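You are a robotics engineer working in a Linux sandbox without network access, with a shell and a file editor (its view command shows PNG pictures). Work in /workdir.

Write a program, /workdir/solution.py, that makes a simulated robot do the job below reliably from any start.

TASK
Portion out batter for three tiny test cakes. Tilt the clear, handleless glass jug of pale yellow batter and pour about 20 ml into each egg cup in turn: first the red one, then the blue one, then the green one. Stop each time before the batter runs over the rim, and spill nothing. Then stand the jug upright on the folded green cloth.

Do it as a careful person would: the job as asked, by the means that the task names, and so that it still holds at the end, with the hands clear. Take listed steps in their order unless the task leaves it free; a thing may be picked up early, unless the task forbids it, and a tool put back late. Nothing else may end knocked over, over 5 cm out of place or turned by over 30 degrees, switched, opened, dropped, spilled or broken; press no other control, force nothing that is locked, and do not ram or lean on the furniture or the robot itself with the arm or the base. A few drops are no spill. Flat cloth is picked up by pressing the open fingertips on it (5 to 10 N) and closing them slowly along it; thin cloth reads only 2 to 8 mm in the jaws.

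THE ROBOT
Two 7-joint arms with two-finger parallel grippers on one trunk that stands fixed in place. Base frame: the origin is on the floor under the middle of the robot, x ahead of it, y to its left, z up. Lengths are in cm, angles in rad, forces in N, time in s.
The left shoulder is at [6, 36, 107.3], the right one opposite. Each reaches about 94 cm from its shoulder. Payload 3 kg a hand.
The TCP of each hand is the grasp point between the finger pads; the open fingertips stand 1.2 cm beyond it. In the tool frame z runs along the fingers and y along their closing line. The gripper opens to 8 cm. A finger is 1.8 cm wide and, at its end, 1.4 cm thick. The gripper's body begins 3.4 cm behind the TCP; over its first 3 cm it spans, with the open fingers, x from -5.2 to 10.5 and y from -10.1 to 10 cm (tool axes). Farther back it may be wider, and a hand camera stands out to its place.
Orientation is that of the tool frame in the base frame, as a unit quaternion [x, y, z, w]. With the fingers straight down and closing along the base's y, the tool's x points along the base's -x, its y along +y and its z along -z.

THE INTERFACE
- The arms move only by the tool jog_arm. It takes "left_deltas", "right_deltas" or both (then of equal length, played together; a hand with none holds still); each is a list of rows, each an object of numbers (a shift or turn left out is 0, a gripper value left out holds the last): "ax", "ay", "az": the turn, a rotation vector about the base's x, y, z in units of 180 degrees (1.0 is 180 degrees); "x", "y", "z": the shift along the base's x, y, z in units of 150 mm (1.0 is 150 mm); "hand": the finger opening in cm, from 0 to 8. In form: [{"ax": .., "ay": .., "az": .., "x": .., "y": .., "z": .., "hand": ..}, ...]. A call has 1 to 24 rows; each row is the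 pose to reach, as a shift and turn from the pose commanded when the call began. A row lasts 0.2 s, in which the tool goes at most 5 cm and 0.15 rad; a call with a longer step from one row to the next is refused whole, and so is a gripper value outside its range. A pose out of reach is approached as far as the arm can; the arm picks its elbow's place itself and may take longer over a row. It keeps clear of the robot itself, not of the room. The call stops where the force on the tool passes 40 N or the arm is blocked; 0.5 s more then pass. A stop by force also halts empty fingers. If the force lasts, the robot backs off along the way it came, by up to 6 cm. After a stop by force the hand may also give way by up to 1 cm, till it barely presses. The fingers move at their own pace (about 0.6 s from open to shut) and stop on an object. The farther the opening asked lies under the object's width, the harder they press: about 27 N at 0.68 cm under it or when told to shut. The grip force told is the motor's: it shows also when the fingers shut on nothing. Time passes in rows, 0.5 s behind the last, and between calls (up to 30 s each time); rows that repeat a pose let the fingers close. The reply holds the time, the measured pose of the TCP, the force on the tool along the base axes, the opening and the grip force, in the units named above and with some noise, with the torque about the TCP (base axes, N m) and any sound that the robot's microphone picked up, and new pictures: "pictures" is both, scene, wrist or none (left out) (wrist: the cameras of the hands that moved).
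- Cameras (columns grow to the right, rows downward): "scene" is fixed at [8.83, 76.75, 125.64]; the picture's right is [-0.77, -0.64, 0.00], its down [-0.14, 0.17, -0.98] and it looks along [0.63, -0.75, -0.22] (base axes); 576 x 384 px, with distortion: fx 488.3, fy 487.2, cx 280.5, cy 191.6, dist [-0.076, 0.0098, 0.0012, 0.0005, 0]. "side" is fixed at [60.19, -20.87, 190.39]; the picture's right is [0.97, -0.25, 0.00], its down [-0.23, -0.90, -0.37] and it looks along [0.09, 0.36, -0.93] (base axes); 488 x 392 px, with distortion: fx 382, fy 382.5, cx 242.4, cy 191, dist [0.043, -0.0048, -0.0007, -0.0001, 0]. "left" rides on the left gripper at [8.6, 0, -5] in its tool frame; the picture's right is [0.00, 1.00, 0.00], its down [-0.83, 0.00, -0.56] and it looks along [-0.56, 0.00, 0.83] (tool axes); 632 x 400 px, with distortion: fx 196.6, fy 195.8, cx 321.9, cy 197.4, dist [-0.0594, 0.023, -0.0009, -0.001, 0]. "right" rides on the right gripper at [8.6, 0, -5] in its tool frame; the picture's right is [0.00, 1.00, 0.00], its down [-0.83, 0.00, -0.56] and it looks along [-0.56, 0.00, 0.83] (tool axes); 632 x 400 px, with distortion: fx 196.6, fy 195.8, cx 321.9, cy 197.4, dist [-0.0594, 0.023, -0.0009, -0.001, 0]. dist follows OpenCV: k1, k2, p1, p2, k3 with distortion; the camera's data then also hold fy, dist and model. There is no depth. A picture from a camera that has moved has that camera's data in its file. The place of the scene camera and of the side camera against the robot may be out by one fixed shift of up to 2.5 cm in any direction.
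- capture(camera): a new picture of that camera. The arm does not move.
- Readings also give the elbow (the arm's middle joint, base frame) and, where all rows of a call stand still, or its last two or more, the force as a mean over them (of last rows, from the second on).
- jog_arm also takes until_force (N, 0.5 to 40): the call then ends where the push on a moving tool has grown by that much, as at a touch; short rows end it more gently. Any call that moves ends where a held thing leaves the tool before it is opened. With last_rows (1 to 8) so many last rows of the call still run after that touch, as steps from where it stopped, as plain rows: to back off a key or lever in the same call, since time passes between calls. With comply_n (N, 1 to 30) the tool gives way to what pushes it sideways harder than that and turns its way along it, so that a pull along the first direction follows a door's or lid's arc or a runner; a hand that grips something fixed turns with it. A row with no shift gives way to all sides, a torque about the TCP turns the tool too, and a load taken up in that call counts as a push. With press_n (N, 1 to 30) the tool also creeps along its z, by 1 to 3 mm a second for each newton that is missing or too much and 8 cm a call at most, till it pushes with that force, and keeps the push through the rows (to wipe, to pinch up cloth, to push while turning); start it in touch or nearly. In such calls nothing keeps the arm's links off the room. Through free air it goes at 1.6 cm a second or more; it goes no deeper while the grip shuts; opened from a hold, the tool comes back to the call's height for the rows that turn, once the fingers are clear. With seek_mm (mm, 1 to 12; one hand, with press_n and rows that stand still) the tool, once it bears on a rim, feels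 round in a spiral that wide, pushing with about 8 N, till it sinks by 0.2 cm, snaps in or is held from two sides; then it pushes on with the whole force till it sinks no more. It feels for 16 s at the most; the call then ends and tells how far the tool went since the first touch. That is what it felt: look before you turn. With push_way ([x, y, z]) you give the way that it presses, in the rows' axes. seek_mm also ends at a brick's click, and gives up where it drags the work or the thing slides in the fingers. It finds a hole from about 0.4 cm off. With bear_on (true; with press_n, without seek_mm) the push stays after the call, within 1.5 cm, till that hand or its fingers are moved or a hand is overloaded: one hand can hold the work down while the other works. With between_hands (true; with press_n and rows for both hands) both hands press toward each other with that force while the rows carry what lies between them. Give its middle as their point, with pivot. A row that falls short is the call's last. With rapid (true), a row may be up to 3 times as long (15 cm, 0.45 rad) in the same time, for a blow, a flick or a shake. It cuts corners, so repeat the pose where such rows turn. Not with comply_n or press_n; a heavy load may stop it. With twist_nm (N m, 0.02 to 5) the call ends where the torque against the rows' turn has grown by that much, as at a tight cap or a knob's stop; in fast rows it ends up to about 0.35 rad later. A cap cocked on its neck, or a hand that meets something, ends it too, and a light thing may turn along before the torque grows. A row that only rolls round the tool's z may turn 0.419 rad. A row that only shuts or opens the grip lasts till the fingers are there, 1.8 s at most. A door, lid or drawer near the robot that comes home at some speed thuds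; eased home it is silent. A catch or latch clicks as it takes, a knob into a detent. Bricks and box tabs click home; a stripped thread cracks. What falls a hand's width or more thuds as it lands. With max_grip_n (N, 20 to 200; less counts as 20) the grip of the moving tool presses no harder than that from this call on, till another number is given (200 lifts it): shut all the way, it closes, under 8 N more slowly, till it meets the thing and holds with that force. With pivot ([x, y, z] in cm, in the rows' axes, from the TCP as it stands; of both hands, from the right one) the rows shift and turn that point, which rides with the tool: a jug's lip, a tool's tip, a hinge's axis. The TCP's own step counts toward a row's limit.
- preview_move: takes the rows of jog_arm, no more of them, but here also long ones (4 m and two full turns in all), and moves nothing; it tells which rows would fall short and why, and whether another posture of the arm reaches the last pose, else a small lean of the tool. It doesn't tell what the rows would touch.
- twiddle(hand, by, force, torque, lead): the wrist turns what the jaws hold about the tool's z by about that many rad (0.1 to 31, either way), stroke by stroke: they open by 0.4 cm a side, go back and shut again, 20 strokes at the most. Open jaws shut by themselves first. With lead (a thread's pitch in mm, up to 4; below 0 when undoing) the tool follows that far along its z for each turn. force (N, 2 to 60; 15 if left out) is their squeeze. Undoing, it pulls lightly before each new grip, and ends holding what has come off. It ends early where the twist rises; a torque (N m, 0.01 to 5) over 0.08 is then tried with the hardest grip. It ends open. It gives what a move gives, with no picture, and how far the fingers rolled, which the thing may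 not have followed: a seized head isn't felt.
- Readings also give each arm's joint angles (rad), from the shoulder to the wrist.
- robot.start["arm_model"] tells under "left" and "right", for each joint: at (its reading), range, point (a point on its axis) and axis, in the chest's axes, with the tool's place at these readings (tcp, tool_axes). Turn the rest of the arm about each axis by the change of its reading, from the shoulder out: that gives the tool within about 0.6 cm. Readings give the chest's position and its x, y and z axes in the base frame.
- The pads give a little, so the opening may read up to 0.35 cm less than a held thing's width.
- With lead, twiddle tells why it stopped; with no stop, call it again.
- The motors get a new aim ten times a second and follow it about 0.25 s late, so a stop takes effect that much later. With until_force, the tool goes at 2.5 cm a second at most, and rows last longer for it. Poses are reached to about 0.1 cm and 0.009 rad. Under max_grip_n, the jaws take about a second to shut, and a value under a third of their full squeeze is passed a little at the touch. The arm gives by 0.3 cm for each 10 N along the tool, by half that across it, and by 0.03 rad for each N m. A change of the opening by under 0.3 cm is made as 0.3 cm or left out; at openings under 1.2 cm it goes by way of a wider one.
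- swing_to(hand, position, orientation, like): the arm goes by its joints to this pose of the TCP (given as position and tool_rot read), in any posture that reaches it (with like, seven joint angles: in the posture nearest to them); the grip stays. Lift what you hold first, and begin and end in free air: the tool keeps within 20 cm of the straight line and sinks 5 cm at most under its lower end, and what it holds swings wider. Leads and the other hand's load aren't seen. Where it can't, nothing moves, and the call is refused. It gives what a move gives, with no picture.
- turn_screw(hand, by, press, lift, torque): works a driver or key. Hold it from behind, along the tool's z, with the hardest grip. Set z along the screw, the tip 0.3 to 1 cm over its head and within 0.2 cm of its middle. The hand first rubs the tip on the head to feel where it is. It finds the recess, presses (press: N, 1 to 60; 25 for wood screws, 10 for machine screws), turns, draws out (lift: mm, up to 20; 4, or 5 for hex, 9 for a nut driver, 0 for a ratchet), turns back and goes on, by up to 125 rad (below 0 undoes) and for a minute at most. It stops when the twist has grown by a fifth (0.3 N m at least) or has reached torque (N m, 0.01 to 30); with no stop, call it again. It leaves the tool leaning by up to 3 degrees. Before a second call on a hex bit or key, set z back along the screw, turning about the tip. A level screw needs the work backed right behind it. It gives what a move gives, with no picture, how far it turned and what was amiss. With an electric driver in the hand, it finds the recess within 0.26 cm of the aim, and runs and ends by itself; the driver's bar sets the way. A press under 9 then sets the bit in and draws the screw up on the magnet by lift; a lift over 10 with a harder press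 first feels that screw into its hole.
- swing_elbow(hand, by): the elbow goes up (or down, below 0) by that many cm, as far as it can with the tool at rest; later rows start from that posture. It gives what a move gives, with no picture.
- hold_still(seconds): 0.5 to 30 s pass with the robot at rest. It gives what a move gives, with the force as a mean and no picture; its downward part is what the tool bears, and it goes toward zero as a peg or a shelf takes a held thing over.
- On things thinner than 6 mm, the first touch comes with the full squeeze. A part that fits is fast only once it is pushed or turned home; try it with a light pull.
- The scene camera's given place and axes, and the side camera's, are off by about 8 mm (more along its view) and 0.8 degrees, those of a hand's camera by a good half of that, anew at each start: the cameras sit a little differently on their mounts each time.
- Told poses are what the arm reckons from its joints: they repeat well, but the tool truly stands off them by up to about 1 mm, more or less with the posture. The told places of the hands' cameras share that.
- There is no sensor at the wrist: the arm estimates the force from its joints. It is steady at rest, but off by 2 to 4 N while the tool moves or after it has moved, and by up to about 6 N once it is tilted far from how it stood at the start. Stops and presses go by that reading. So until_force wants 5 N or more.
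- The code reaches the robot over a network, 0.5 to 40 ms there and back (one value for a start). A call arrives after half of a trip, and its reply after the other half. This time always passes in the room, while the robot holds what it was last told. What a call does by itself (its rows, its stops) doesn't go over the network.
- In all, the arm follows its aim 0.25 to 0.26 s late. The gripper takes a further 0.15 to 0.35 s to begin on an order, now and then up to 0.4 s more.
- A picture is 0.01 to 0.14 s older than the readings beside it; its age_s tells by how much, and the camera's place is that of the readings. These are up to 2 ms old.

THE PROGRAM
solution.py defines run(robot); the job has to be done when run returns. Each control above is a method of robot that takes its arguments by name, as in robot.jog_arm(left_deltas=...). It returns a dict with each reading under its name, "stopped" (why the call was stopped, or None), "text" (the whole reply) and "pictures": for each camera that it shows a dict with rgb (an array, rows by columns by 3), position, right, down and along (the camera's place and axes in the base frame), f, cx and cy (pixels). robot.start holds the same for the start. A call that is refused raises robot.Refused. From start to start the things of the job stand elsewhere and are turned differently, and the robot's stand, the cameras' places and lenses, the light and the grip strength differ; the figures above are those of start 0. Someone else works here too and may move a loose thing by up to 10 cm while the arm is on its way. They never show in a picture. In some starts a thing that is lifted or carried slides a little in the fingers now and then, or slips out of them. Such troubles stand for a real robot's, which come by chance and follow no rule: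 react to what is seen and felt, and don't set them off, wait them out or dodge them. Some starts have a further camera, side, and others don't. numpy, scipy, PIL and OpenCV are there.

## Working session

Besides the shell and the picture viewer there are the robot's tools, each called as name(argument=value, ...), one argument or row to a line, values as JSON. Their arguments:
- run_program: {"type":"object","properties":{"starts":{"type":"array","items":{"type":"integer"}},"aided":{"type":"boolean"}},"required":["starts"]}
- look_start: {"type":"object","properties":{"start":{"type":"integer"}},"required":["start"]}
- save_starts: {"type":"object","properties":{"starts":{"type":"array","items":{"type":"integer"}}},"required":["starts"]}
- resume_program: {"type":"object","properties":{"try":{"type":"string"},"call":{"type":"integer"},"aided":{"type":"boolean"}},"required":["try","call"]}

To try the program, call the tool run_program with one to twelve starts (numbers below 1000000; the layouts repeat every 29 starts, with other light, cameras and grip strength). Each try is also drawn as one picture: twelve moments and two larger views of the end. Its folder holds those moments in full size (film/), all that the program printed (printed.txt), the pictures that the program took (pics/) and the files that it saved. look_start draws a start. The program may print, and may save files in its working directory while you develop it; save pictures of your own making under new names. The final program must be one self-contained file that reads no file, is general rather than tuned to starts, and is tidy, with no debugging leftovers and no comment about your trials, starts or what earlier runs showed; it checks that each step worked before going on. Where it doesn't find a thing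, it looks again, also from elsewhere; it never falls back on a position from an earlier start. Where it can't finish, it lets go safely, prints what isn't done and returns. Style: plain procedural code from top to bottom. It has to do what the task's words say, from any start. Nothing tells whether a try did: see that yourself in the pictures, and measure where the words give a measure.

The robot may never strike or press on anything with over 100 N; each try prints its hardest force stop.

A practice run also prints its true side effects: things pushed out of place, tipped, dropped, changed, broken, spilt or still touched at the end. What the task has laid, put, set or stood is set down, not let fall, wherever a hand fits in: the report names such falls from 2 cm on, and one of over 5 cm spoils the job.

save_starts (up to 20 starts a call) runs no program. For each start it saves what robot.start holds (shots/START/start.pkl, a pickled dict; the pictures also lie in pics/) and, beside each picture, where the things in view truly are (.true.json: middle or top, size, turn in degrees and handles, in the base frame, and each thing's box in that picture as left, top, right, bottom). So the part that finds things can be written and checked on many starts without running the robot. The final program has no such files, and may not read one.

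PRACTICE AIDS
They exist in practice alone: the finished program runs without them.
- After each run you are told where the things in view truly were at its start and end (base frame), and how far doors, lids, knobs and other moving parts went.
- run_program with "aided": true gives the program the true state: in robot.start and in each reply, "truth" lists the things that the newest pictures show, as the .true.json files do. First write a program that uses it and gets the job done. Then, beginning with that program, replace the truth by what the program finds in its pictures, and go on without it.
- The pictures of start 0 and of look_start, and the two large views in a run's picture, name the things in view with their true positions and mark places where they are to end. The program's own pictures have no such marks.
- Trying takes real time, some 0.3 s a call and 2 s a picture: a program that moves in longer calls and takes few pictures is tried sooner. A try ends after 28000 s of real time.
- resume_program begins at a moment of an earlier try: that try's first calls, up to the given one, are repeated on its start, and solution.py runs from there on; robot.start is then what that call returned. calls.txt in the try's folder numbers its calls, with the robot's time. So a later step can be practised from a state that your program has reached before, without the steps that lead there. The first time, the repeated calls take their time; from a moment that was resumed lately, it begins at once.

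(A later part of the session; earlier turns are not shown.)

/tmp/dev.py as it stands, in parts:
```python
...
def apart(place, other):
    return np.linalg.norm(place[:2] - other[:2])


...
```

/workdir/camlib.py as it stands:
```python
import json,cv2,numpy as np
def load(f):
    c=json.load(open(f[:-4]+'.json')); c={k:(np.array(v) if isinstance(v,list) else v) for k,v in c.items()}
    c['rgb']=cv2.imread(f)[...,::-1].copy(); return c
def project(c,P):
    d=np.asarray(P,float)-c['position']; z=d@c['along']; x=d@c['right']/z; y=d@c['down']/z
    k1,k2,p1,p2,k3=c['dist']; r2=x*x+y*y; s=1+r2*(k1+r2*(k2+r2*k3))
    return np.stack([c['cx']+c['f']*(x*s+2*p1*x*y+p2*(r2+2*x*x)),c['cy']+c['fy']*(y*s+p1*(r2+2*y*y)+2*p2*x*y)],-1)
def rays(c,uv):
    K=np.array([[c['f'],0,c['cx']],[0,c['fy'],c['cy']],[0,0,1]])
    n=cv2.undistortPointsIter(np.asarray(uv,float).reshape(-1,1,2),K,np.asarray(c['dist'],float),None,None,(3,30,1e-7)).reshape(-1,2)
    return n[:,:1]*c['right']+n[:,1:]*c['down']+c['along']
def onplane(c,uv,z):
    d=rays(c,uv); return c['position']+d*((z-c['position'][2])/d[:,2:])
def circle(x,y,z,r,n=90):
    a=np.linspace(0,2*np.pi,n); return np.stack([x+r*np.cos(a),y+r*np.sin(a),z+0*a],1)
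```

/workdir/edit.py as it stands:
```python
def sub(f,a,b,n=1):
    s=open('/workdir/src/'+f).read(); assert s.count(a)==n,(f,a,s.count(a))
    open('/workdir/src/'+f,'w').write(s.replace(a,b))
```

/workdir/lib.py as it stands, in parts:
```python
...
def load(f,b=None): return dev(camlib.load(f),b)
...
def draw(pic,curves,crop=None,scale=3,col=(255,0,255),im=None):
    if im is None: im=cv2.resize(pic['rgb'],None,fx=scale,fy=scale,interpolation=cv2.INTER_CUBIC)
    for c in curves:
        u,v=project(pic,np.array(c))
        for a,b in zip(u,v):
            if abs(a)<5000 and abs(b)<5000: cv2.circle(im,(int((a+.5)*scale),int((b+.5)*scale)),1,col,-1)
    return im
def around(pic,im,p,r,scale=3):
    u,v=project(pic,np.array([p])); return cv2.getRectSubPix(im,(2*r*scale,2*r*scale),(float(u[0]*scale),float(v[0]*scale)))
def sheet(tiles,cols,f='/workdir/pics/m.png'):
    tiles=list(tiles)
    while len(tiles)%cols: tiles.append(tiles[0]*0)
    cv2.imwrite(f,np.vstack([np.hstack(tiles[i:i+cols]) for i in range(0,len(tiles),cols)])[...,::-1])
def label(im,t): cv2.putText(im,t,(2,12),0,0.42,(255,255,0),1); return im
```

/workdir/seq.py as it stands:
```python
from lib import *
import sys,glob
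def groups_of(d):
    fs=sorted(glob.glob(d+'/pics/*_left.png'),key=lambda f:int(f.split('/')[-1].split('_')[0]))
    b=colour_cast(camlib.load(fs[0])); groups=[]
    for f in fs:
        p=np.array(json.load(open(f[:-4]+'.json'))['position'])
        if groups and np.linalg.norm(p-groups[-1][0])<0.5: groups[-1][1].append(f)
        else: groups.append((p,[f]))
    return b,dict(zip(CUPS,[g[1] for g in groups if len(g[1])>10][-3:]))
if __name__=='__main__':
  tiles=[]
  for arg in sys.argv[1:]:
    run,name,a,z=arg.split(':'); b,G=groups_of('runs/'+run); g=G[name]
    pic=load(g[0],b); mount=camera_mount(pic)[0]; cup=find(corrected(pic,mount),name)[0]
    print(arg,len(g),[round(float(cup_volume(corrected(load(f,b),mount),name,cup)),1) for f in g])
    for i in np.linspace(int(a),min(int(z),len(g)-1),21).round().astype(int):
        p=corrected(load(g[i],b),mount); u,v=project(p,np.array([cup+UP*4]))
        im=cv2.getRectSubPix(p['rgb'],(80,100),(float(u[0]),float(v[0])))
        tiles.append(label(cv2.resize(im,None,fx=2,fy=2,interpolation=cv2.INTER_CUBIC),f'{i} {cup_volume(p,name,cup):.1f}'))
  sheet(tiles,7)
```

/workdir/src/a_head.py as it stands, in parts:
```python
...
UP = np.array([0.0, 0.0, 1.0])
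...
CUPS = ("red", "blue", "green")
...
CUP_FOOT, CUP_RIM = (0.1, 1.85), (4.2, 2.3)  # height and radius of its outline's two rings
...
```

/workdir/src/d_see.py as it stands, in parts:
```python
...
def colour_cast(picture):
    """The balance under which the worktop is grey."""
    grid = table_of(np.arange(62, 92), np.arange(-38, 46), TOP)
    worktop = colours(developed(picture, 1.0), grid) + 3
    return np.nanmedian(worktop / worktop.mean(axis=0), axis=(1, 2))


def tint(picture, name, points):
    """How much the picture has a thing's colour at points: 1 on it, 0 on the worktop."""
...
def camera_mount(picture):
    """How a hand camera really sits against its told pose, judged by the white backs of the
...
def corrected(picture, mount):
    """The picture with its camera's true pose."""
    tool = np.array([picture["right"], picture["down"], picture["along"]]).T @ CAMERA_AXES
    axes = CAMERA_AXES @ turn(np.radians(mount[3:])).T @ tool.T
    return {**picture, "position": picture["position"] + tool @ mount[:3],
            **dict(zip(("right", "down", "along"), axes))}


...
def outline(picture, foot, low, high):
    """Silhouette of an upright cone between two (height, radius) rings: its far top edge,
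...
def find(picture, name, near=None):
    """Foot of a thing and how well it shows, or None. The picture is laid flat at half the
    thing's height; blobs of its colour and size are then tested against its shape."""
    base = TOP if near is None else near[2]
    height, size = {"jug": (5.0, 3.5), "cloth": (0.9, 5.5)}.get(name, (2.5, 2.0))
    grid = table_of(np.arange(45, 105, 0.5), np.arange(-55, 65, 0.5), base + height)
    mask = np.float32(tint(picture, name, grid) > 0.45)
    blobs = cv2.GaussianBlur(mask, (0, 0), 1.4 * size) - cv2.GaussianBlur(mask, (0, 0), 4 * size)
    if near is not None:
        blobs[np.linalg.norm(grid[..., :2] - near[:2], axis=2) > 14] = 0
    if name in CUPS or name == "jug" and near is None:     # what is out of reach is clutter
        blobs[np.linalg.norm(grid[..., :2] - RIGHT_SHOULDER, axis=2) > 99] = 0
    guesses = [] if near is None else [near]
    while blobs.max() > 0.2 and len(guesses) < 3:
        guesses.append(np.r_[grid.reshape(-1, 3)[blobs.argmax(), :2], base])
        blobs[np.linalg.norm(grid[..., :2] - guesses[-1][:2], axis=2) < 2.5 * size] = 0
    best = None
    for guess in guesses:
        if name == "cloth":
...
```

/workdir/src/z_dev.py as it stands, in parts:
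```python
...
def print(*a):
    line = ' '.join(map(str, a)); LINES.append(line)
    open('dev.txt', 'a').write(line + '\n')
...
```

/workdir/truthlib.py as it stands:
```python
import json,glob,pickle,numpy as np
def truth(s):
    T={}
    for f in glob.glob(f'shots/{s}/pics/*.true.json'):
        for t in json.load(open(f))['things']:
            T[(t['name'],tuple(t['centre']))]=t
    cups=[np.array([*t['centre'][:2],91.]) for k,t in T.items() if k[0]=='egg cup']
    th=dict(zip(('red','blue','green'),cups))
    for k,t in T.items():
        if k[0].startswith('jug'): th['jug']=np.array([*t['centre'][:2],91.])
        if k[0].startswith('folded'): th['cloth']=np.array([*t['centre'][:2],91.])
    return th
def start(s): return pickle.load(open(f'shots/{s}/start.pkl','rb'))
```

View /workdir/pics/m3.png

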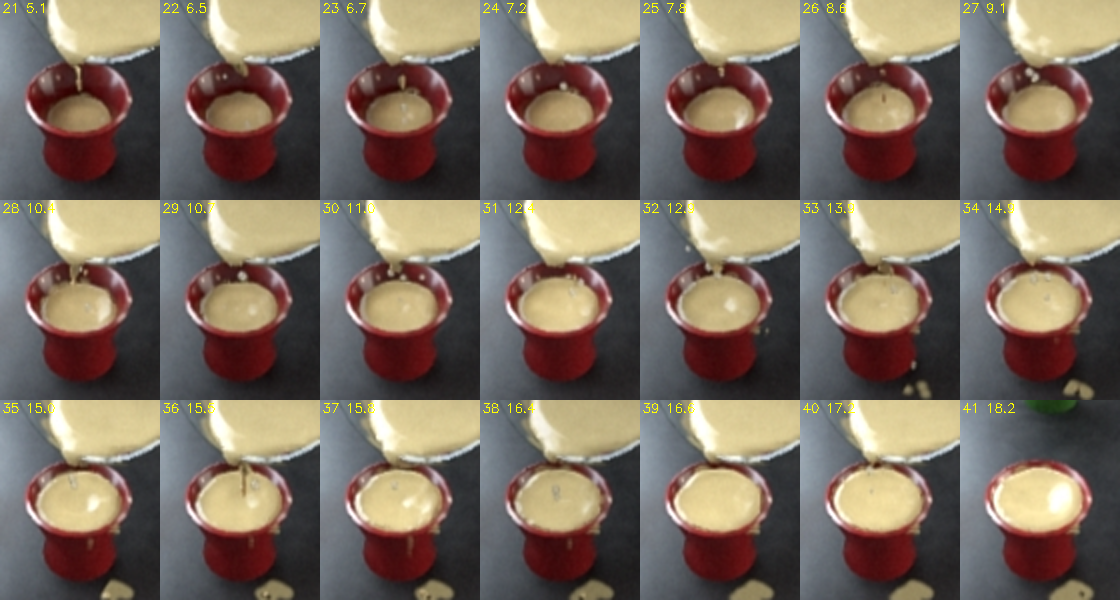

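```bash
cd /workdir; cat src/x_cal.py; echo ------; cat src/x_spill.py; echo ------; ls runs | head -60 | tr '\n' ' '; echo; for d in runs/01[0-3]_*; do echo == $d; head -c 1500 $d/printed.txt; done
```

```text
def run(robot):
    global PORTION
    rig = {"robot": robot, "reading": robot.start, "pose": {}, "bend": {},
           "arms": {hand: arm_model(robot.start, hand) for hand in HANDS},
           "camera": {hand: {"balance": colour_cast(robot.start["pictures"][hand]),
                             "mount": np.zeros(6), "share": 0.6} for hand in HANDS},
           "things": {}, "seen from": {}, "poured": dict.fromkeys(CUPS, 0.0),
           "hold": None, "slide": None, "firm": False, "level": None, "next tilt": None}
    search(rig, [*CUPS, "jug", "cloth"]); things = rig['things']
    pass_jug(rig, [POURER])
    ref = grip_pose(np.r_[things['red'][0] + 8, things['red'][1] - 12, TOP], 70, rise=12)
    def measure(tag):
        travel(rig, 'right', ref); robot.hold_still(seconds=3); out = []
        for i in range(2):
            p = snap(rig, 'right'); m = rig['camera']['right']['mount']
            tool = np.array([p["right"], p["down"], p["along"]]).T @ (CAMERA_AXES @ turn(np.radians(m[3:])).T)
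            pose = measured_pose({'right_tool_rot': Rotation.from_matrix(tool).as_quat(), 'right_position': p['position'] - tool @ (CAMERA + m[:3])}, 'right')
            out.append(fit_surface(p, pose, rig['level'])[0][0] + GRIP_HEIGHT); robot.hold_still(seconds=0.6)
        rig['level'] = np.mean(out)
        print('MEASURE', tag, np.round(out, 3).tolist(), rig['reading']['right_width'])
    measure('start'); measure('start')
    for name, targets in (('red', (27, 0, 0, 0, 0, 0, 0, 0)), ('blue', (29, 0, 0, 0, 0, 0))):
        plan = plan_pour(rig['arms'], name, things)
        park(rig, 'left', 1)
        travel(rig, 'left', plan['watch']); look(rig, 'left', name); look(rig, 'left', name)
        at = lambda tilt: seated(rig, pour_pose(things[name], plan["heading"], tilt, plan["rise"]))
        for PORTION in targets:
            travel(rig, "right", seated(rig, pour_pose(things[name], plan["heading"], CARRY_TILT, OVER_CUPS)))
            if PORTION:
                look(rig, 'left', name); pour(rig, name, plan); tilt = rig['next tilt'] + 1.5 - 0.1
            else:
                tilt += 0.2
                go(rig, "right", [at(a) for a in np.linspace(CARRY_TILT, tilt - 4, 6)], stride=1.5, swing=2.5)
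                go(rig, "right", [at(tilt)], swing=0.4)
                robot.hold_still(seconds=3); snap(rig, 'left')
                go(rig, "right", [at(tilt - 7)], swing=3.5); robot.hold_still(seconds=1.5)
                go(rig, "right", [at(a) for a in np.linspace(tilt - 10, CARRY_TILT, 5)], stride=1.5, swing=3.0)
                rig['next tilt'] = tilt - 1.5
            measure(f'{name} {PORTION} {tilt:.2f}')
            p = snap(rig, 'left'); print('CUP', name, PORTION, SPY.n, cup_level(p, name, things[name]))
------
def run(robot):
    global PORTION
    rig = {"robot": robot, "reading": robot.start, "pose": {}, "bend": {},
           "arms": {hand: arm_model(robot.start, hand) for hand in HANDS},
           "camera": {hand: {"balance": colour_cast(robot.start["pictures"][hand]),
                             "mount": np.zeros(6), "share": 0.6} for hand in HANDS},
           "things": {}, "seen from": {}, "poured": dict.fromkeys(CUPS, 0.0),
           "hold": None, "slide": None, "firm": False, "level": None, "next tilt": None}
    search(rig, [*CUPS, "jug", "cloth"]); things = rig['things']
    pass_jug(rig, [POURER])
    ref = grip_pose(np.r_[things['red'][0] + 8, things['red'][1] - 12, TOP], 70, rise=12)
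    def measure(tag):
        travel(rig, 'right', ref); robot.hold_still(seconds=3); out = []
        for i in range(2):
            p = snap(rig, 'right'); m = rig['camera']['right']['mount']
            tool = np.array([p["right"], p["down"], p["along"]]).T @ (CAMERA_AXES @ turn(np.radians(m[3:])).T)
            pose = measured_pose({'right_tool_rot': Rotation.from_matrix(tool).as_quat(), 'right_position': p['position'] - tool @ (CAMERA + m[:3])}, 'right')
            out.append(fit_surface(p, pose, rig['level'])[0][0] + GRIP_HEIGHT); robot.hold_still(seconds=0.6)
        rig['level'] = np.mean(out)
        print('MEASURE', tag, np.round(out, 3).tolist(), rig['reading']['right_width'])
    measure('start'); measure('start')
    spot = np.array([72.0, -8.0, TOP]); heading = outward(rig['arms']['right'], spot) + 45
    at = lambda tilt: seated(rig, pour_pose(spot, heading, tilt, 0))
    travel(rig, "right", seated(rig, pour_pose(spot, heading, CARRY_TILT, OVER_CUPS)))
    go(rig, "right", [at(a) for a in np.linspace(CARRY_TILT, 54, 6)], stride=1.5, swing=2.5)
    go(rig, "right", [at(64.6)], swing=0.2)
    robot.hold_still(seconds=4)
    go(rig, "right", [at(57)], swing=3.5); robot.hold_still(seconds=1.5)
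    go(rig, "right", [at(a) for a in np.linspace(54, CARRY_TILT, 5)], stride=1.5, swing=3.0)
    measure('end'); measure('end'); measure('end')
------
003_start0 004_start0 005_start0 006_start0 007_start0 008_start0 008_start1 008_start3 008_start4 009_start1 010_start1 011_start6 012_start6 013_start6 014_start6 015_start0 015_start1 015_start10 015_start11 015_start15 015_start2 015_start24 015_start25 015_start3 015_start5 015_start7 015_start9 016_start0 016_start11 016_start15 016_start24 016_start3 016_start5 017_start0 017_start10 017_start22 017_start5 018_start12 018_start13 018_start14 018_start16 018_start17 018_start18 018_start19 018_start8 022_start1001 022_start1002 022_start1003 022_start1004 022_start1005 022_start1006 
== runs/010_start1
{'right_position': [53.89, -39.99, 121.02], 'right_tool_rot': [0.753, -0.325, 0.526, 0.225], 'right_wrist_force': [-1.5, -1.7, -3.5], 'right_wrist_torque': [0.05, -0.27, 0.13], 'right_width': 7.99, 'right_grip_force': 0.0, 'right_joint angles': [-1.199, -1.267, 1.187, 2.62, 0.777, 0.286, -2.803], 'right_elbow': [2.5, -6.0, 119.69], "right joints allow a turn about the tool's z of": [5.061, -2.269]}
False [ 54.2   2.1 112.   13.   13.2]
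clock: 168.0
left_position: [54.2, 2.11, 112.05]
left_tool_rot: [0.779, 0.087, 0.617, -0.072]
left_wrist_force: [-0.2, -0.3, 0.6]
left_wrist_torque: [-0.18, -0.13, 0.54]
left_width: 7.99
left_grip_force: 0.0
left_joint angles: [0.319, -0.051, 0.511, 2.283, -1.689, 1.011, -0.927]
left_elbow: [10.01, 30.39, 139.21]
left hand out of reach, approached as far as the arm can: row 12 (row 12: the arm would meet the other arm; short by 0.8 cm and 0.017 rad)
right_position: [53.92, -39.99, 121.05]
right_tool_rot: [0.753, -0.326, 0.526, 0.225]
right_wrist_force: [-1.6, -2.3, -3.0]
right_wrist_torque: [0.11, -0.24, 0.02]
right_width: 7.99
right_grip_force: 0.0
right_joint angles: [-1.201, -1.269, 1.187, 2.618, 0.775, 0.288, -2.8]
right_elbow: [2.6, -5.98, 119.71]
left joints allow a turn about the tool's z of: [2.618, -2.967]
chest position: [-0.0, 0.01, 107.3]
chest axes: [[1.0, -0.0001, 0.0], [0.0001, 1.0, -0.0001], [0.0, 0.0001, 1.0]]
False [ 54.2   2.1 112.1  12.9  13.2]
clock: 168.7
left_position: [54.21, 2.12, 112.06]
left_tool_rot: [0.779, 0.087, 0== runs/011_start6
  T[0] jug [63.   3.6 97. ] -55.0 0 t 0.0
  T[0] egg0 [ 65.3 -19.8  93.1] 140.0 0 t 0.0
  T[0] egg1 [ 83.5 -21.8  93.1] -14.0 0 t 0.0
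  T[0] egg2 [ 71.  -36.1  93.1] 171.0 0 t 0.0
  T[0] fol [81.7 36.2 91.8] -139.0 0 t 0.0
[2] t=0.0 search {'red': [65.0, -19.9], 'blue': [83.1, -21.8], 'green': [70.8, -36.2], 'jug': [62.3, 3.3], 'cloth': [81.6, 35.9]}
[6] t=9.3 camera_mount [-0.11 -0.03  0.55 -0.17 -0.71 -0.05] 1.00
[6] t=9.3 look ('right', 'jug') True [62.91  3.48] err [-0.09 -0.12]
[8] t=12.1 look ('right', 'jug') True [62.97  3.65] err [-0.03  0.05]
  T[11] jug [63.2  3.9 97. ] -56.0 0 t 16.4
[13] t=18.4 fit_surface [ 0.47 -0.04  1.04] 0.97 level 6.70 slide [-0.33 -0.04  0.09] true 
  T[14] in hand [ 0.06  0.06  0.94 -0.08] w 7.71 yaw 26
[14] t=19.3 take_jug ('right', 1) ('right', 1) [62.73  3.21 97.9  60.92 12.  ] w 7.71 f 33.1
[20] t=56.2 fit_surface [ 0.47 -0.02  1.04] 1.00 level 6.37 slide [-0.   -0.02  0.09] true [ 0.    0.06 -0.03]
MEASURE start level 6.372 [0.8, -0.7, -4.2] [0.07, 0.19, -0.04] 7.71
[26] t=89.1 fit_surface [ 0.42 -0.05  1.03] 1.00 level 6.37 slide [-0.05 -0.05  0.08] true [ 0.01  0.03 -0.09]
MEASURE start level 6.317 [0.6, 0.4, -5.6] [0.2, 0.01, 0.11] 7.71
[26] t=89.1 plan_pour red c15 h74 r0.0 [ 61.9   -8.46  98.33 -75.    24.  ]
[28] t=93.8 camera_mount [-0.2   0.17  0.48  0.18 -0.65 -0.12] 1.00
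[28] t=93.8 look ('left', 'red') True [ 65.41 -20.04] err [ 0.11 -0.24]
[29] t=93.8 look ('left', 'red') True [ 65.41 -20.05] err [ 0.11 -0.25]
[31] t=96.5 == runs/012_start6
[2] t=0.0 search {'red': [64.9, -19.9], 'blue': [83.1, -21.8], 'green': [70.8, -36.2], 'jug': [62.5, 3.8], 'cloth': [81.6, 35.9]}
[6] t=8.5 camera_mount [-0.11 -0.04  0.55 -0.18 -0.7  -0.06] 1.00
[6] t=8.5 look ('right', 'jug') True [63.1  3.7] err 
[8] t=10.4 look ('right', 'jug') True [62.96  3.68] err 
[13] t=16.4 fit_surface [ 0.47 -0.02  0.97] 1.00 level 6.71 slide [-0.34 -0.02  0.02] true 
[14] t=17.4 take_jug ('right', 1) ('right', 1) [62.72  3.24 97.9  61.17 12.  ] w 7.66 f 32.6
Traceback (most recent call last):
  File "solution.py", line 1086, in run
    plain_run(SPY)
    ~~~~~~~~~^^^^^
  File "solution.py", line 1000, in run
    measure('start'); measure('start')
    ~~~~~~~^^^^^^^^^
  File "solution.py", line 997, in measure
    out.append(fit_surface(p, pose, rig['level'])[0][0] + GRIP_HEIGHT); robot.hold_still(seconds=0.6)
               ~~~~~~~~~~~^^^^^^^^^^^^^^^^^^^^^^^
  File "solution.py", line 1066, in outer
    print(f'[{SPY.n}] t={SPY.last["clock"]}', name, show(a, out))
                                                    ~~~~^^^^^^^^
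  File "solution.py", line 1075, in <lambda>
    spy_on('fit_surface', lambda a, o: f"{o[0]} {o[1]:.2f} level {a[2]:.2f} slide {o[0] - [a[2] - GRIP_HEIGHT, 0, GRIP_DEPTH]} true {getattr(SPY, 'rel', np.zeros(4))[:3] - [0.1, 0, GRIP_DEPTH] if SPY.rig['hold'] else ''}")
[2] t=0.0 search {'red': [64.9, -19.9], 'blue': [83.1, -21.8], 'green': [70.8, -36.2], 'jug': [62.5, 3.8], 'cloth': [81.6, 35.9]}
[6] t=8.5 camera_mount [-0.11 -0.02  0.56 -0.15 -0.74  0.01] 1.00
[6] t=8.5 look ('right', 'jug') True [62.93  3.52] err [-0.07 -0.08]
[8] t=10.7 look ('right', 'jug') True [62.98  3.7 ] err [-0.02  0.1 ]
  T[11] jug [63.2  4.  97. ] -56.0 0 t 14.7
[13] t=16.6 fit_surface [ 0.46 -0.02  1.04] 0.97 level 6.70 slide [-0.35 -0.02  0.09] true 
  T[14] in hand [ 0.06  0.08  0.91 -0.05] w 7.66 yaw 28
[14] t=17.6 take_jug ('right', 1) ('right', 1) [62.74  3.26 97.9  61.17 12.  ] w 7.66 f 32.6
[17] t=26.2 fit_surface [0.36 0.01 0.95] 0.77 level 6.36 slide [-0.1   0.01 -0.  ] true [-0.06 -0.01 -0.06]
[19] t=27.3 fit_surface [0.35 0.01 0.95] 0.77 level 6.36 slide [-0.1   0.01 -0.  ] true [-0.06 -0.01 -0.06]
MEASURE start [6.256, 6.254] 7.66
[22] t=31.9 fit_surface [0.36 0.01 0.94] 0.77 level 6.26 slide [ 0.01  0.01 -0.01] true [-0.06 -0.01 -0.06]
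[24] t=33.1 fit_surface [0.36 0.01 0.94] 0.78 level 6.26 slide [ 0.01  0.01 -0.01] true [-0.06 -0.01 -0.06]
MEASURE start [6.264, 6.264] 7.66
[25] t=34.2 plan_pour red c15 h74 r0.0 [ 61.88  -8.46  98.33 -75.    24.  ]
[27] t=38.9 camera_mount [-0.2   0.18  0.48  0.2  -0.67 -0.06] 1.00
[27] t=38.9 l
```

```bash
cd /workdir; cat start0/pics/000_side.true.json 2>/dev/null | head -c 2500; ls shots/0 shots/0/pics; cat shots/0/pics/*right.true.json | head -c 3000
```

```text
shots/0:
pics
start.pkl

shots/0/pics:
000_left.json
000_left.png
000_left.true.json
000_right.json
000_right.png
000_right.true.json
000_scene.json
000_scene.png
000_scene.true.json
000_side.json
000_side.png
000_side.true.json
{"time_s": 0.0, "things": [{"name": "jug of waffle batter", "centre": [72.5, 17.4, 97.0], "size": [8.4, 8.0, 12.0], "yaw": -79.0, "tilt": 0, "foot_top_z": [91.0, 103.0], "box": [471, 200, 561, 266]}, {"name": "egg cup", "centre": [68.1, -2.8, 93.1], "size": [4.5, 4.6, 4.3], "yaw": 109.0, "tilt": 0, "foot_top_z": [91.0, 95.3], "box": [401, 190, 428, 217]}, {"name": "egg cup", "centre": [83.4, -10.3, 93.1], "size": [4.5, 4.6, 4.3], "yaw": -121.0, "tilt": 0, "foot_top_z": [91.0, 95.3], "box": [360, 240, 380, 264]}, {"name": "egg cup", "centre": [64.7, -21.2, 93.1], "size": [4.5, 4.6, 4.3], "yaw": -42.0, "tilt": 0, "foot_top_z": [91.0, 95.3], "box": [316, 175, 340, 204]}, {"name": "folded cleaning cloth", "centre": [79.2, 38.9, 91.8], "size": [12.9, 13.4, 1.6], "yaw": 153.0, "tilt": 0, "foot_top_z": [90.9, 92.7], "box": [520, 207, 608, 256]}, {"name": "hob power key", "centre": [64.4, -48.0, 91.6], "handles": [[64.4, -48.0, 91.8]], "moves": "slides", "axis": [0.0, 0.0, -1.0], "now": -0.0, "shut_open": [0.0, 0.2], "box": [194, 180, 203, 188]}, {"name": "hob minus key", "centre": [64.4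, -52.0, 91.6], "handles": [[64.4, -52.0, 91.8]], "moves": "slides", "axis": [0.0, 0.0, -1.0], "now": -0.0, "shut_open": [0.0, 0.2], "box": [175, 180, 184, 188]}]}
```

```bash
cd /workdir; grep -E "MEASURE|CUP" runs/013_start6/printed.txt; echo; grep -E "MEASURE|CUP" runs/014_start6/printed.txt; ls runs/014_start6; tail -5 runs/014_start6/calls.txt; nproc
```

```text
MEASURE start [6.256, 6.254] 7.66
MEASURE start [6.264, 6.264] 7.66
MEASURE red 27 59.32 [5.889, 5.894] 7.64
CUP red 27 133 3.6701324574622727
MEASURE red 0 59.52 [5.885, 5.897] 7.64
CUP red 0 148 3.8795292401156223
MEASURE red 0 59.72 [5.845, 5.836] 7.64
CUP red 0 163 3.9913969619689578
MEASURE red 0 59.92 [5.799, 5.795] 7.64
CUP red 0 178 4.082270313610609
MEASURE red 0 60.12 [5.782, 5.785] 7.64
CUP red 0 193 4.084931589585241
MEASURE red 0 60.32 [5.76, 5.751] 7.64
CUP red 0 208 4.110284911648996
MEASURE red 0 60.52 [5.734, 5.735] 7.64
CUP red 0 223 4.153022028680092
MEASURE red 0 60.72 [5.709, 5.719] 7.64
CUP red 0 238 4.163746242511507
MEASURE blue 29 63.62 [5.304, 5.312] 7.62
CUP blue 29 363 3.9122019518409354
MEASURE blue 0 63.82 [5.244, 5.256] 7.62
CUP blue 0 378 4.129407235161699
MEASURE blue 0 64.02 [5.207, 5.203] 7.62
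CUP blue 0 393 4.3
MEASURE blue 0 64.22 [5.126, 5.131] 7.62
CUP blue 0 408 4.3
MEASURE blue 0 64.42 [5.133, 5.12] 7.62
CUP blue 0 423 4.3
MEASURE blue 0 64.62 [5.079, 5.069] 7.62
CUP blue 0 438 4.3

MEASURE start [6.257, 6.256] 7.66
MEASURE start [6.266, 6.266] 7.66
MEASURE end [4.879, 4.88] 7.66
MEASURE end [5.054, 5.057] 7.66
MEASURE end [5.04, 5.038] 7.66
calls.txt
film
film.png
log.pkl
pics
printed.txt
solution.py
46 85.3 s hold_still
47 85.3 s capture
48 86.4 s hold_still
49 86.4 s capture
50 87.5 s hold_still
2
```

```bash
cd /workdir; cat > t36.py <<'EOF'
# filled cups: found without a hint, or with a stale one?
from seq import *
import pickle,os
from multiprocessing import Pool
num=lambda f:int(f.split('/')[-1].split('_')[0])
def one(d):
    b,G=groups_of(d)
    if len(G)<3: return []
    cups={}
    for name,g in G.items():
        pic=load(g[0],b); mount=camera_mount(pic)[0]; cups[name]=find(corrected(pic,mount),name)[0]
    rs=sorted(glob.glob(d+'/pics/*_right.png'),key=num); br=colour_cast(camlib.load(rs[0])); mr=camera_mount(load(rs[2],br))[0]
    late=[f for f in sorted(glob.glob(d+'/pics/*.png'),key=num) if num(f)>=num(G['green'][-1])]
    out=[]
    for f in late:
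        bb,mm=(b,mount) if 'left' in f else (br,mr)
        p=corrected(load(f,bb),mm)
        for name,c in cups.items():
            r=find(p,name,c)
            if r and apart(r[0],c)<2: out.append((f,bb,mm,name,r[0],r[1]))
    return out
if __name__=='__main__':
    with Pool(2) as P: res=P.map(one,[d for a in ('016','017','022') for d in sorted(glob.glob(f'runs/{a}_start*'))])
    res=sum(res,[]); pickle.dump(res,open('filled.pkl','wb')); print(len(res))
EOF
time python3 t36.py
cat > t37.py <<'EOF'
from lib import *
import pickle,sys
from multiprocessing import Pool
res=pickle.load(open('filled.pkl','rb'))
def one(r):
    f,b,m,name,c,share=r
    p=corrected(load(f,b),m); a=find(p,name)
    return (f,name,round(share,2),round(float(np.linalg.norm(p['position']-c))),None if a is None else round(float(apart(a[0],c)),1))
if __name__=='__main__':
    with Pool(2) as P: out=P.map(one,res)
    bad=[o for o in out if o[-1] is None or o[-1]>1.5]
    print(len(bad),len(out))
    for o in bad: print(o)
EOF
time python3 t37.py
```

```text
90
47 90
('runs/016_start0/pics/252_right.png', 'red', np.float64(0.73), 35, None)
('runs/016_start0/pics/257_left.png', 'red', np.float64(0.69), 62, 4.7)
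('runs/016_start11/pics/307_left.png', 'red', np.float64(0.98), 21, None)
('runs/016_start11/pics/307_left.png', 'blue', np.float64(0.88), 29, None)
('runs/016_start11/pics/310_right.png', 'red', np.float64(0.54), 30, None)
('runs/016_start11/pics/325_left.png', 'blue', np.float64(0.74), 43, None)
('runs/016_start11/pics/339_right.png', 'red', np.float64(0.96), 41, None)
('runs/016_start11/pics/339_right.png', 'green', np.float64(1.0), 42, None)
('runs/016_start15/pics/283_left.png', 'blue', np.float64(0.94), 18, None)
('runs/016_start15/pics/291_left.png', 'red', np.float64(0.74), 62, 4.5)
('runs/016_start24/pics/279_left.png', 'red', np.float64(0.67), 18, None)
('runs/016_start24/pics/311_right.png', 'red', np.float64(1.0), 42, None)
('runs/016_start3/pics/343_right.png', 'red', np.float64(0.54), 39, None)
('runs/016_start3/pics/343_right.png', 'blue', np.float64(0.86), 39, None)
('runs/017_start0/pics/262_left.png', 'red', np.float64(0.71), 62, 4.6)
('runs/017_start10/pics/259_left.png', 'red', np.float64(0.6), 22, None)
('runs/017_start22/pics/316_left.png', 'red', np.float64(1.0), 19, None)
('runs/017_start5/pics/352_left.png', 'red', np.float64(0.98), 20, None)
('runs/017_start5/pics/359_left.png', 'red', np.float64(0.67), 66, 5.0)
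('runs/022_start1001/pics/265_left.png', 'blue', np.float64(0.92), 19, None)
('runs/022_start1001/pics/271_left.png', 'red', np.float64(0.71), 63, 4.5)
('runs/022_start1002/pics/299_left.png', 'red', np.float64(0.63), 62, 4.7)
('runs/022_start1002/pics/301_left.png', 'red', np.float64(0.65), 62, 4.8)
('runs/022_start1002/pics/328_right.png', 'red', np.float64(0.77), 42, None)
('runs/022_start1002/pics/333_right.png', 'red', np.float64(0.77), 42, None)
('runs/022_start1003/pics/266_left.png', 'red', np.float64(0.69), 21, None)
('runs/022_start1003/pics/266_left.png', 'green', np.float64(0.94), 26, None)
('runs/022_start1005/pics/324_left.png', 'red', np.float64(0.66), 61, 4.9)
('runs/022_start1005/pics/335_left.png', 'blue', np.float64(0.64), 50, None)
('runs/022_start1005/pics/351_right.png', 'green', np.float64(0.52), 43, None)
('runs/022_start1006/pics/308_left.png', 'red', np.float64(0.62), 20, None)
('runs/022_start1006/pics/313_left.png', 'red', np.float64(0.76), 64, 4.5)
('runs/022_start1006/pics/317_left.png', 'red', np.float64(0.54), 64, 4.7)
('runs/022_start1006/pics/325_left.png', 'blue', np.float64(0.75), 42, None)
('runs/022_start1006/pics/328_right.png', 'red', np.float64(0.76), 53, 4.4)
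('runs/022_start1006/pics/330_left.png', 'blue', np.float64(0.78), 42, None)
('runs/022_start1006/pics/333_right.png', 'red', np.float64(0.75), 53, 4.4)
('runs/022_start1006/pics/336_left.png', 'blue', np.float64(0.73), 42, None)
('runs/022_start1006/pics/339_right.png', 'red', np.float64(0.73), 53, 4.4)
('runs/022_start1006/pics/341_left.png', 'blue', np.float64(0.73), 42, None)
('runs/022_start1006/pics/344_right.png', 'red', np.float64(0.71), 53, 4.4)
('runs/022_start1006/pics/346_left.png', 'blue', np.float64(0.73), 42, None)
('runs/022_start1006/pics/350_right.png', 'red', np.float64(0.75), 53, 4.5)
('runs/022_start1006/pics/352_left.png', 'blue', np.float64(0.71), 42, None)
('runs/022_start1006/pics/363_left.png', 'blue', np.float64(0.56), 37, None)
('runs/022_start1006/pics/367_right.png', 'red', np.float64(1.0), 41, None)
('runs/022_start1006/pics/372_right.png', 'red', np.float64(1.0), 41, None)
real	0m12.039s
user	0m18.024s
sys	0m0.862s

real	0m2.540s
user	0m4.213s
sys	0m0.320s
```

```bash
cd /workdir; cat > t38.py <<'EOF'
from lib import *
import pickle,sys
res=pickle.load(open('filled.pkl','rb'))
tiles=[]
for f,b,m,name,c,share in res:
    p=corrected(load(f,b),m); a=find(p,name)
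    if a is None or apart(a[0],c)>1.5:
        dist=np.linalg.norm(p['position']-c); r=int(8*196/dist)+2; s=max(2,int(80/r)+1)
        im=draw(p,outline(p,c,CUP_FOOT,CUP_RIM)[:2],scale=s,col=(255,255,255))
        if a: im=draw(p,outline(p,a[0],CUP_FOOT,CUP_RIM)[:2],scale=s,im=im)
        tiles.append(label(cv2.resize(around(p,im,c+2*UP,r,s),(150,150)),f'{name} {share:.2f} d{dist:.0f}'))
sheet(tiles[:40],8)
EOF
python3 t38.py
```

```text
(no output)
```

View /workdir/pics/m.png

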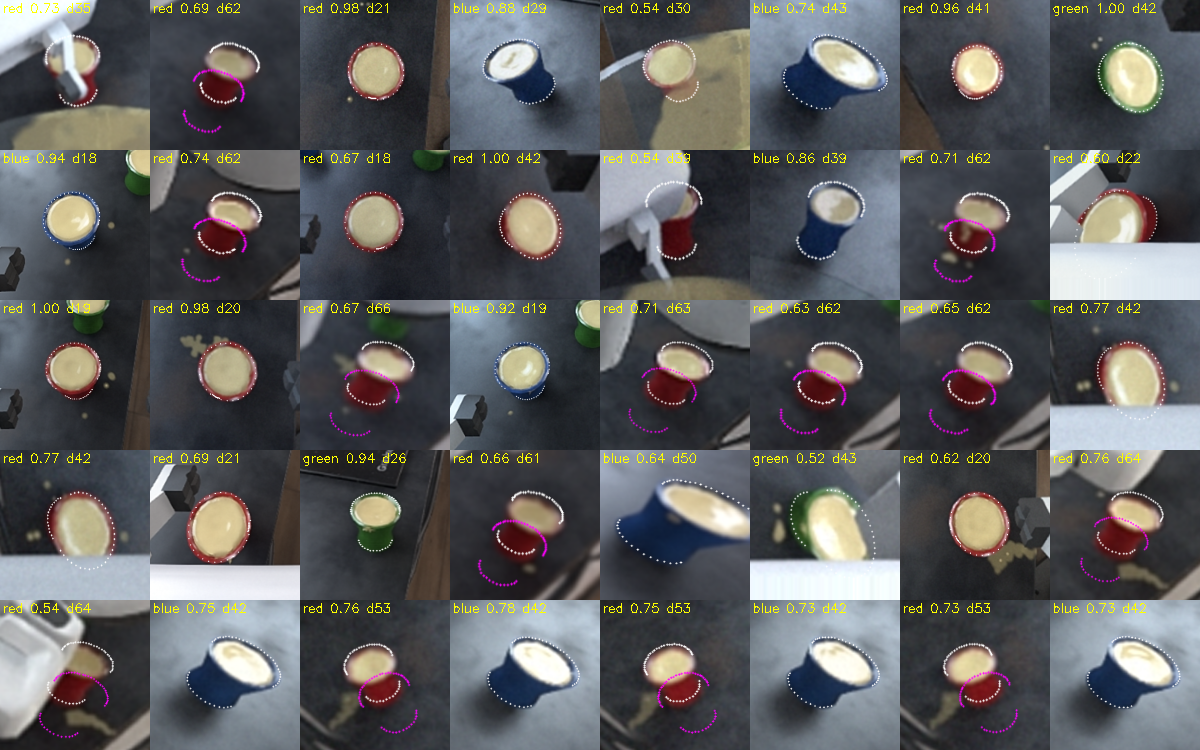

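```bash
cd /workdir; cp -r src src_v22; cat edit.py; python3 - <<'EOF'
from edit import sub
sub('src/d_see.py','''    mask = np.float32(tint(picture, name, grid) > 0.45)
''','''    mask = np.float32(tint(picture, name, grid) > 0.45)
    if name in CUPS:                        # batter hides much of a full cup
        batter = tint(picture, "jug", grid) > 0.45
        mask = np.maximum(mask, cv2.dilate(mask, np.ones((13, 13))) * batter)
''')
EOF
python3 t37.py
```

```text
def sub(f,a,b,n=1):
    s=open('/workdir/src/'+f).read(); assert s.count(a)==n,(f,a,s.count(a))
    open('/workdir/src/'+f,'w').write(s.replace(a,b))
47 90
('runs/016_start0/pics/252_right.png', 'red', np.float64(0.73), 35, None)
('runs/016_start0/pics/257_left.png', 'red', np.float64(0.69), 62, 4.7)
('runs/016_start11/pics/307_left.png', 'red', np.float64(0.98), 21, None)
('runs/016_start11/pics/307_left.png', 'blue', np.float64(0.88), 29, None)
('runs/016_start11/pics/310_right.png', 'red', np.float64(0.54), 30, None)
('runs/016_start11/pics/325_left.png', 'blue', np.float64(0.74), 43, None)
('runs/016_start11/pics/339_right.png', 'red', np.float64(0.96), 41, None)
('runs/016_start11/pics/339_right.png', 'green', np.float64(1.0), 42, None)
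('runs/016_start15/pics/283_left.png', 'blue', np.float64(0.94), 18, None)
('runs/016_start15/pics/291_left.png', 'red', np.float64(0.74), 62, 4.5)
('runs/016_start24/pics/279_left.png', 'red', np.float64(0.67), 18, None)
('runs/016_start24/pics/311_right.png', 'red', np.float64(1.0), 42, None)
('runs/016_start3/pics/343_right.png', 'red', np.float64(0.54), 39, None)
('runs/016_start3/pics/343_right.png', 'blue', np.float64(0.86), 39, None)
('runs/017_start0/pics/262_left.png', 'red', np.float64(0.71), 62, 4.6)
('runs/017_start10/pics/259_left.png', 'red', np.float64(0.6), 22, None)
('runs/017_start22/pics/316_left.png', 'red', np.float64(1.0), 19, None)
('runs/017_start5/pics/352_left.png', 'red', np.float64(0.98), 20, None)
('runs/017_start5/pics/359_left.png', 'red', np.float64(0.67), 66, 5.0)
('runs/022_start1001/pics/265_left.png', 'blue', np.float64(0.92), 19, None)
('runs/022_start1001/pics/271_left.png', 'red', np.float64(0.71), 63, 4.5)
('runs/022_start1002/pics/299_left.png', 'red', np.float64(0.63), 62, 4.7)
('runs/022_start1002/pics/301_left.png', 'red', np.float64(0.65), 62, 4.8)
('runs/022_start1002/pics/328_right.png', 'red', np.float64(0.77), 42, None)
('runs/022_start1002/pics/333_right.png', 'red', np.float64(0.77), 42, None)
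('runs/022_start1003/pics/266_left.png', 'red', np.float64(0.69), 21, None)
('runs/022_start1003/pics/266_left.png', 'green', np.float64(0.94), 26, None)
('runs/022_start1005/pics/324_left.png', 'red', np.float64(0.66), 61, 4.9)
('runs/022_start1005/pics/335_left.png', 'blue', np.float64(0.64), 50, None)
('runs/022_start1005/pics/351_right.png', 'green', np.float64(0.52), 43, None)
('runs/022_start1006/pics/308_left.png', 'red', np.float64(0.62), 20, None)
('runs/022_start1006/pics/313_left.png', 'red', np.float64(0.76), 64, 4.5)
('runs/022_start1006/pics/317_left.png', 'red', np.float64(0.54), 64, 4.7)
('runs/022_start1006/pics/325_left.png', 'blue', np.float64(0.75), 42, None)
('runs/022_start1006/pics/328_right.png', 'red', np.float64(0.76), 53, 4.4)
('runs/022_start1006/pics/330_left.png', 'blue', np.float64(0.78), 42, None)
('runs/022_start1006/pics/333_right.png', 'red', np.float64(0.75), 53, 4.4)
('runs/022_start1006/pics/336_left.png', 'blue', np.float64(0.73), 42, None)
('runs/022_start1006/pics/339_right.png', 'red', np.float64(0.73), 53, 4.4)
('runs/022_start1006/pics/341_left.png', 'blue', np.float64(0.73), 42, None)
('runs/022_start1006/pics/344_right.png', 'red', np.float64(0.71), 53, 4.4)
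('runs/022_start1006/pics/346_left.png', 'blue', np.float64(0.73), 42, None)
('runs/022_start1006/pics/350_right.png', 'red', np.float64(0.75), 53, 4.5)
('runs/022_start1006/pics/352_left.png', 'blue', np.float64(0.71), 42, None)
('runs/022_start1006/pics/363_left.png', 'blue', np.float64(0.56), 37, None)
('runs/022_start1006/pics/367_right.png', 'red', np.float64(1.0), 41, None)
('runs/022_start1006/pics/372_right.png', 'red', np.float64(1.0), 41, None)Traceback (most recent call last):
  File "<stdin>", line 2, in <module>
  File "/workdir/edit.py", line 2, in sub
    s=open('/workdir/src/'+f).read(); assert s.count(a)==n,(f,a,s.count(a))
      ~~~~^^^^^^^^^^^^^^^^^^^
FileNotFoundError: [Errno 2] No such file or directory: '/workdir/src/src/d_see.py'
```

```bash
cd /workdir; python3 - <<'EOF'
from edit import sub
sub('d_see.py','''    mask = np.float32(tint(picture, name, grid) > 0.45)
''','''    mask = np.float32(tint(picture, name, grid) > 0.45)
    if name in CUPS:                        # batter hides much of a full cup
        batter = tint(picture, "jug", grid) > 0.45
        mask = np.maximum(mask, cv2.dilate(mask, np.ones((13, 13))) * batter)
''')
EOF
python3 t37.py | cut -c1-100 | head -50
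```

```text
6 90
('runs/016_start11/pics/310_right.png', 'red', np.float64(0.54), 30, None)
('runs/016_start3/pics/343_right.png', 'red', np.float64(0.54), 39, None)
('runs/022_start1005/pics/351_right.png', 'green', np.float64(0.52), 43, None)
('runs/022_start1006/pics/317_left.png', 'red', np.float64(0.54), 64, None)
('runs/022_start1006/pics/330_left.png', 'blue', np.float64(0.78), 42, None)
('runs/022_start1006/pics/352_left.png', 'blue', np.float64(0.71), 42, None)
```

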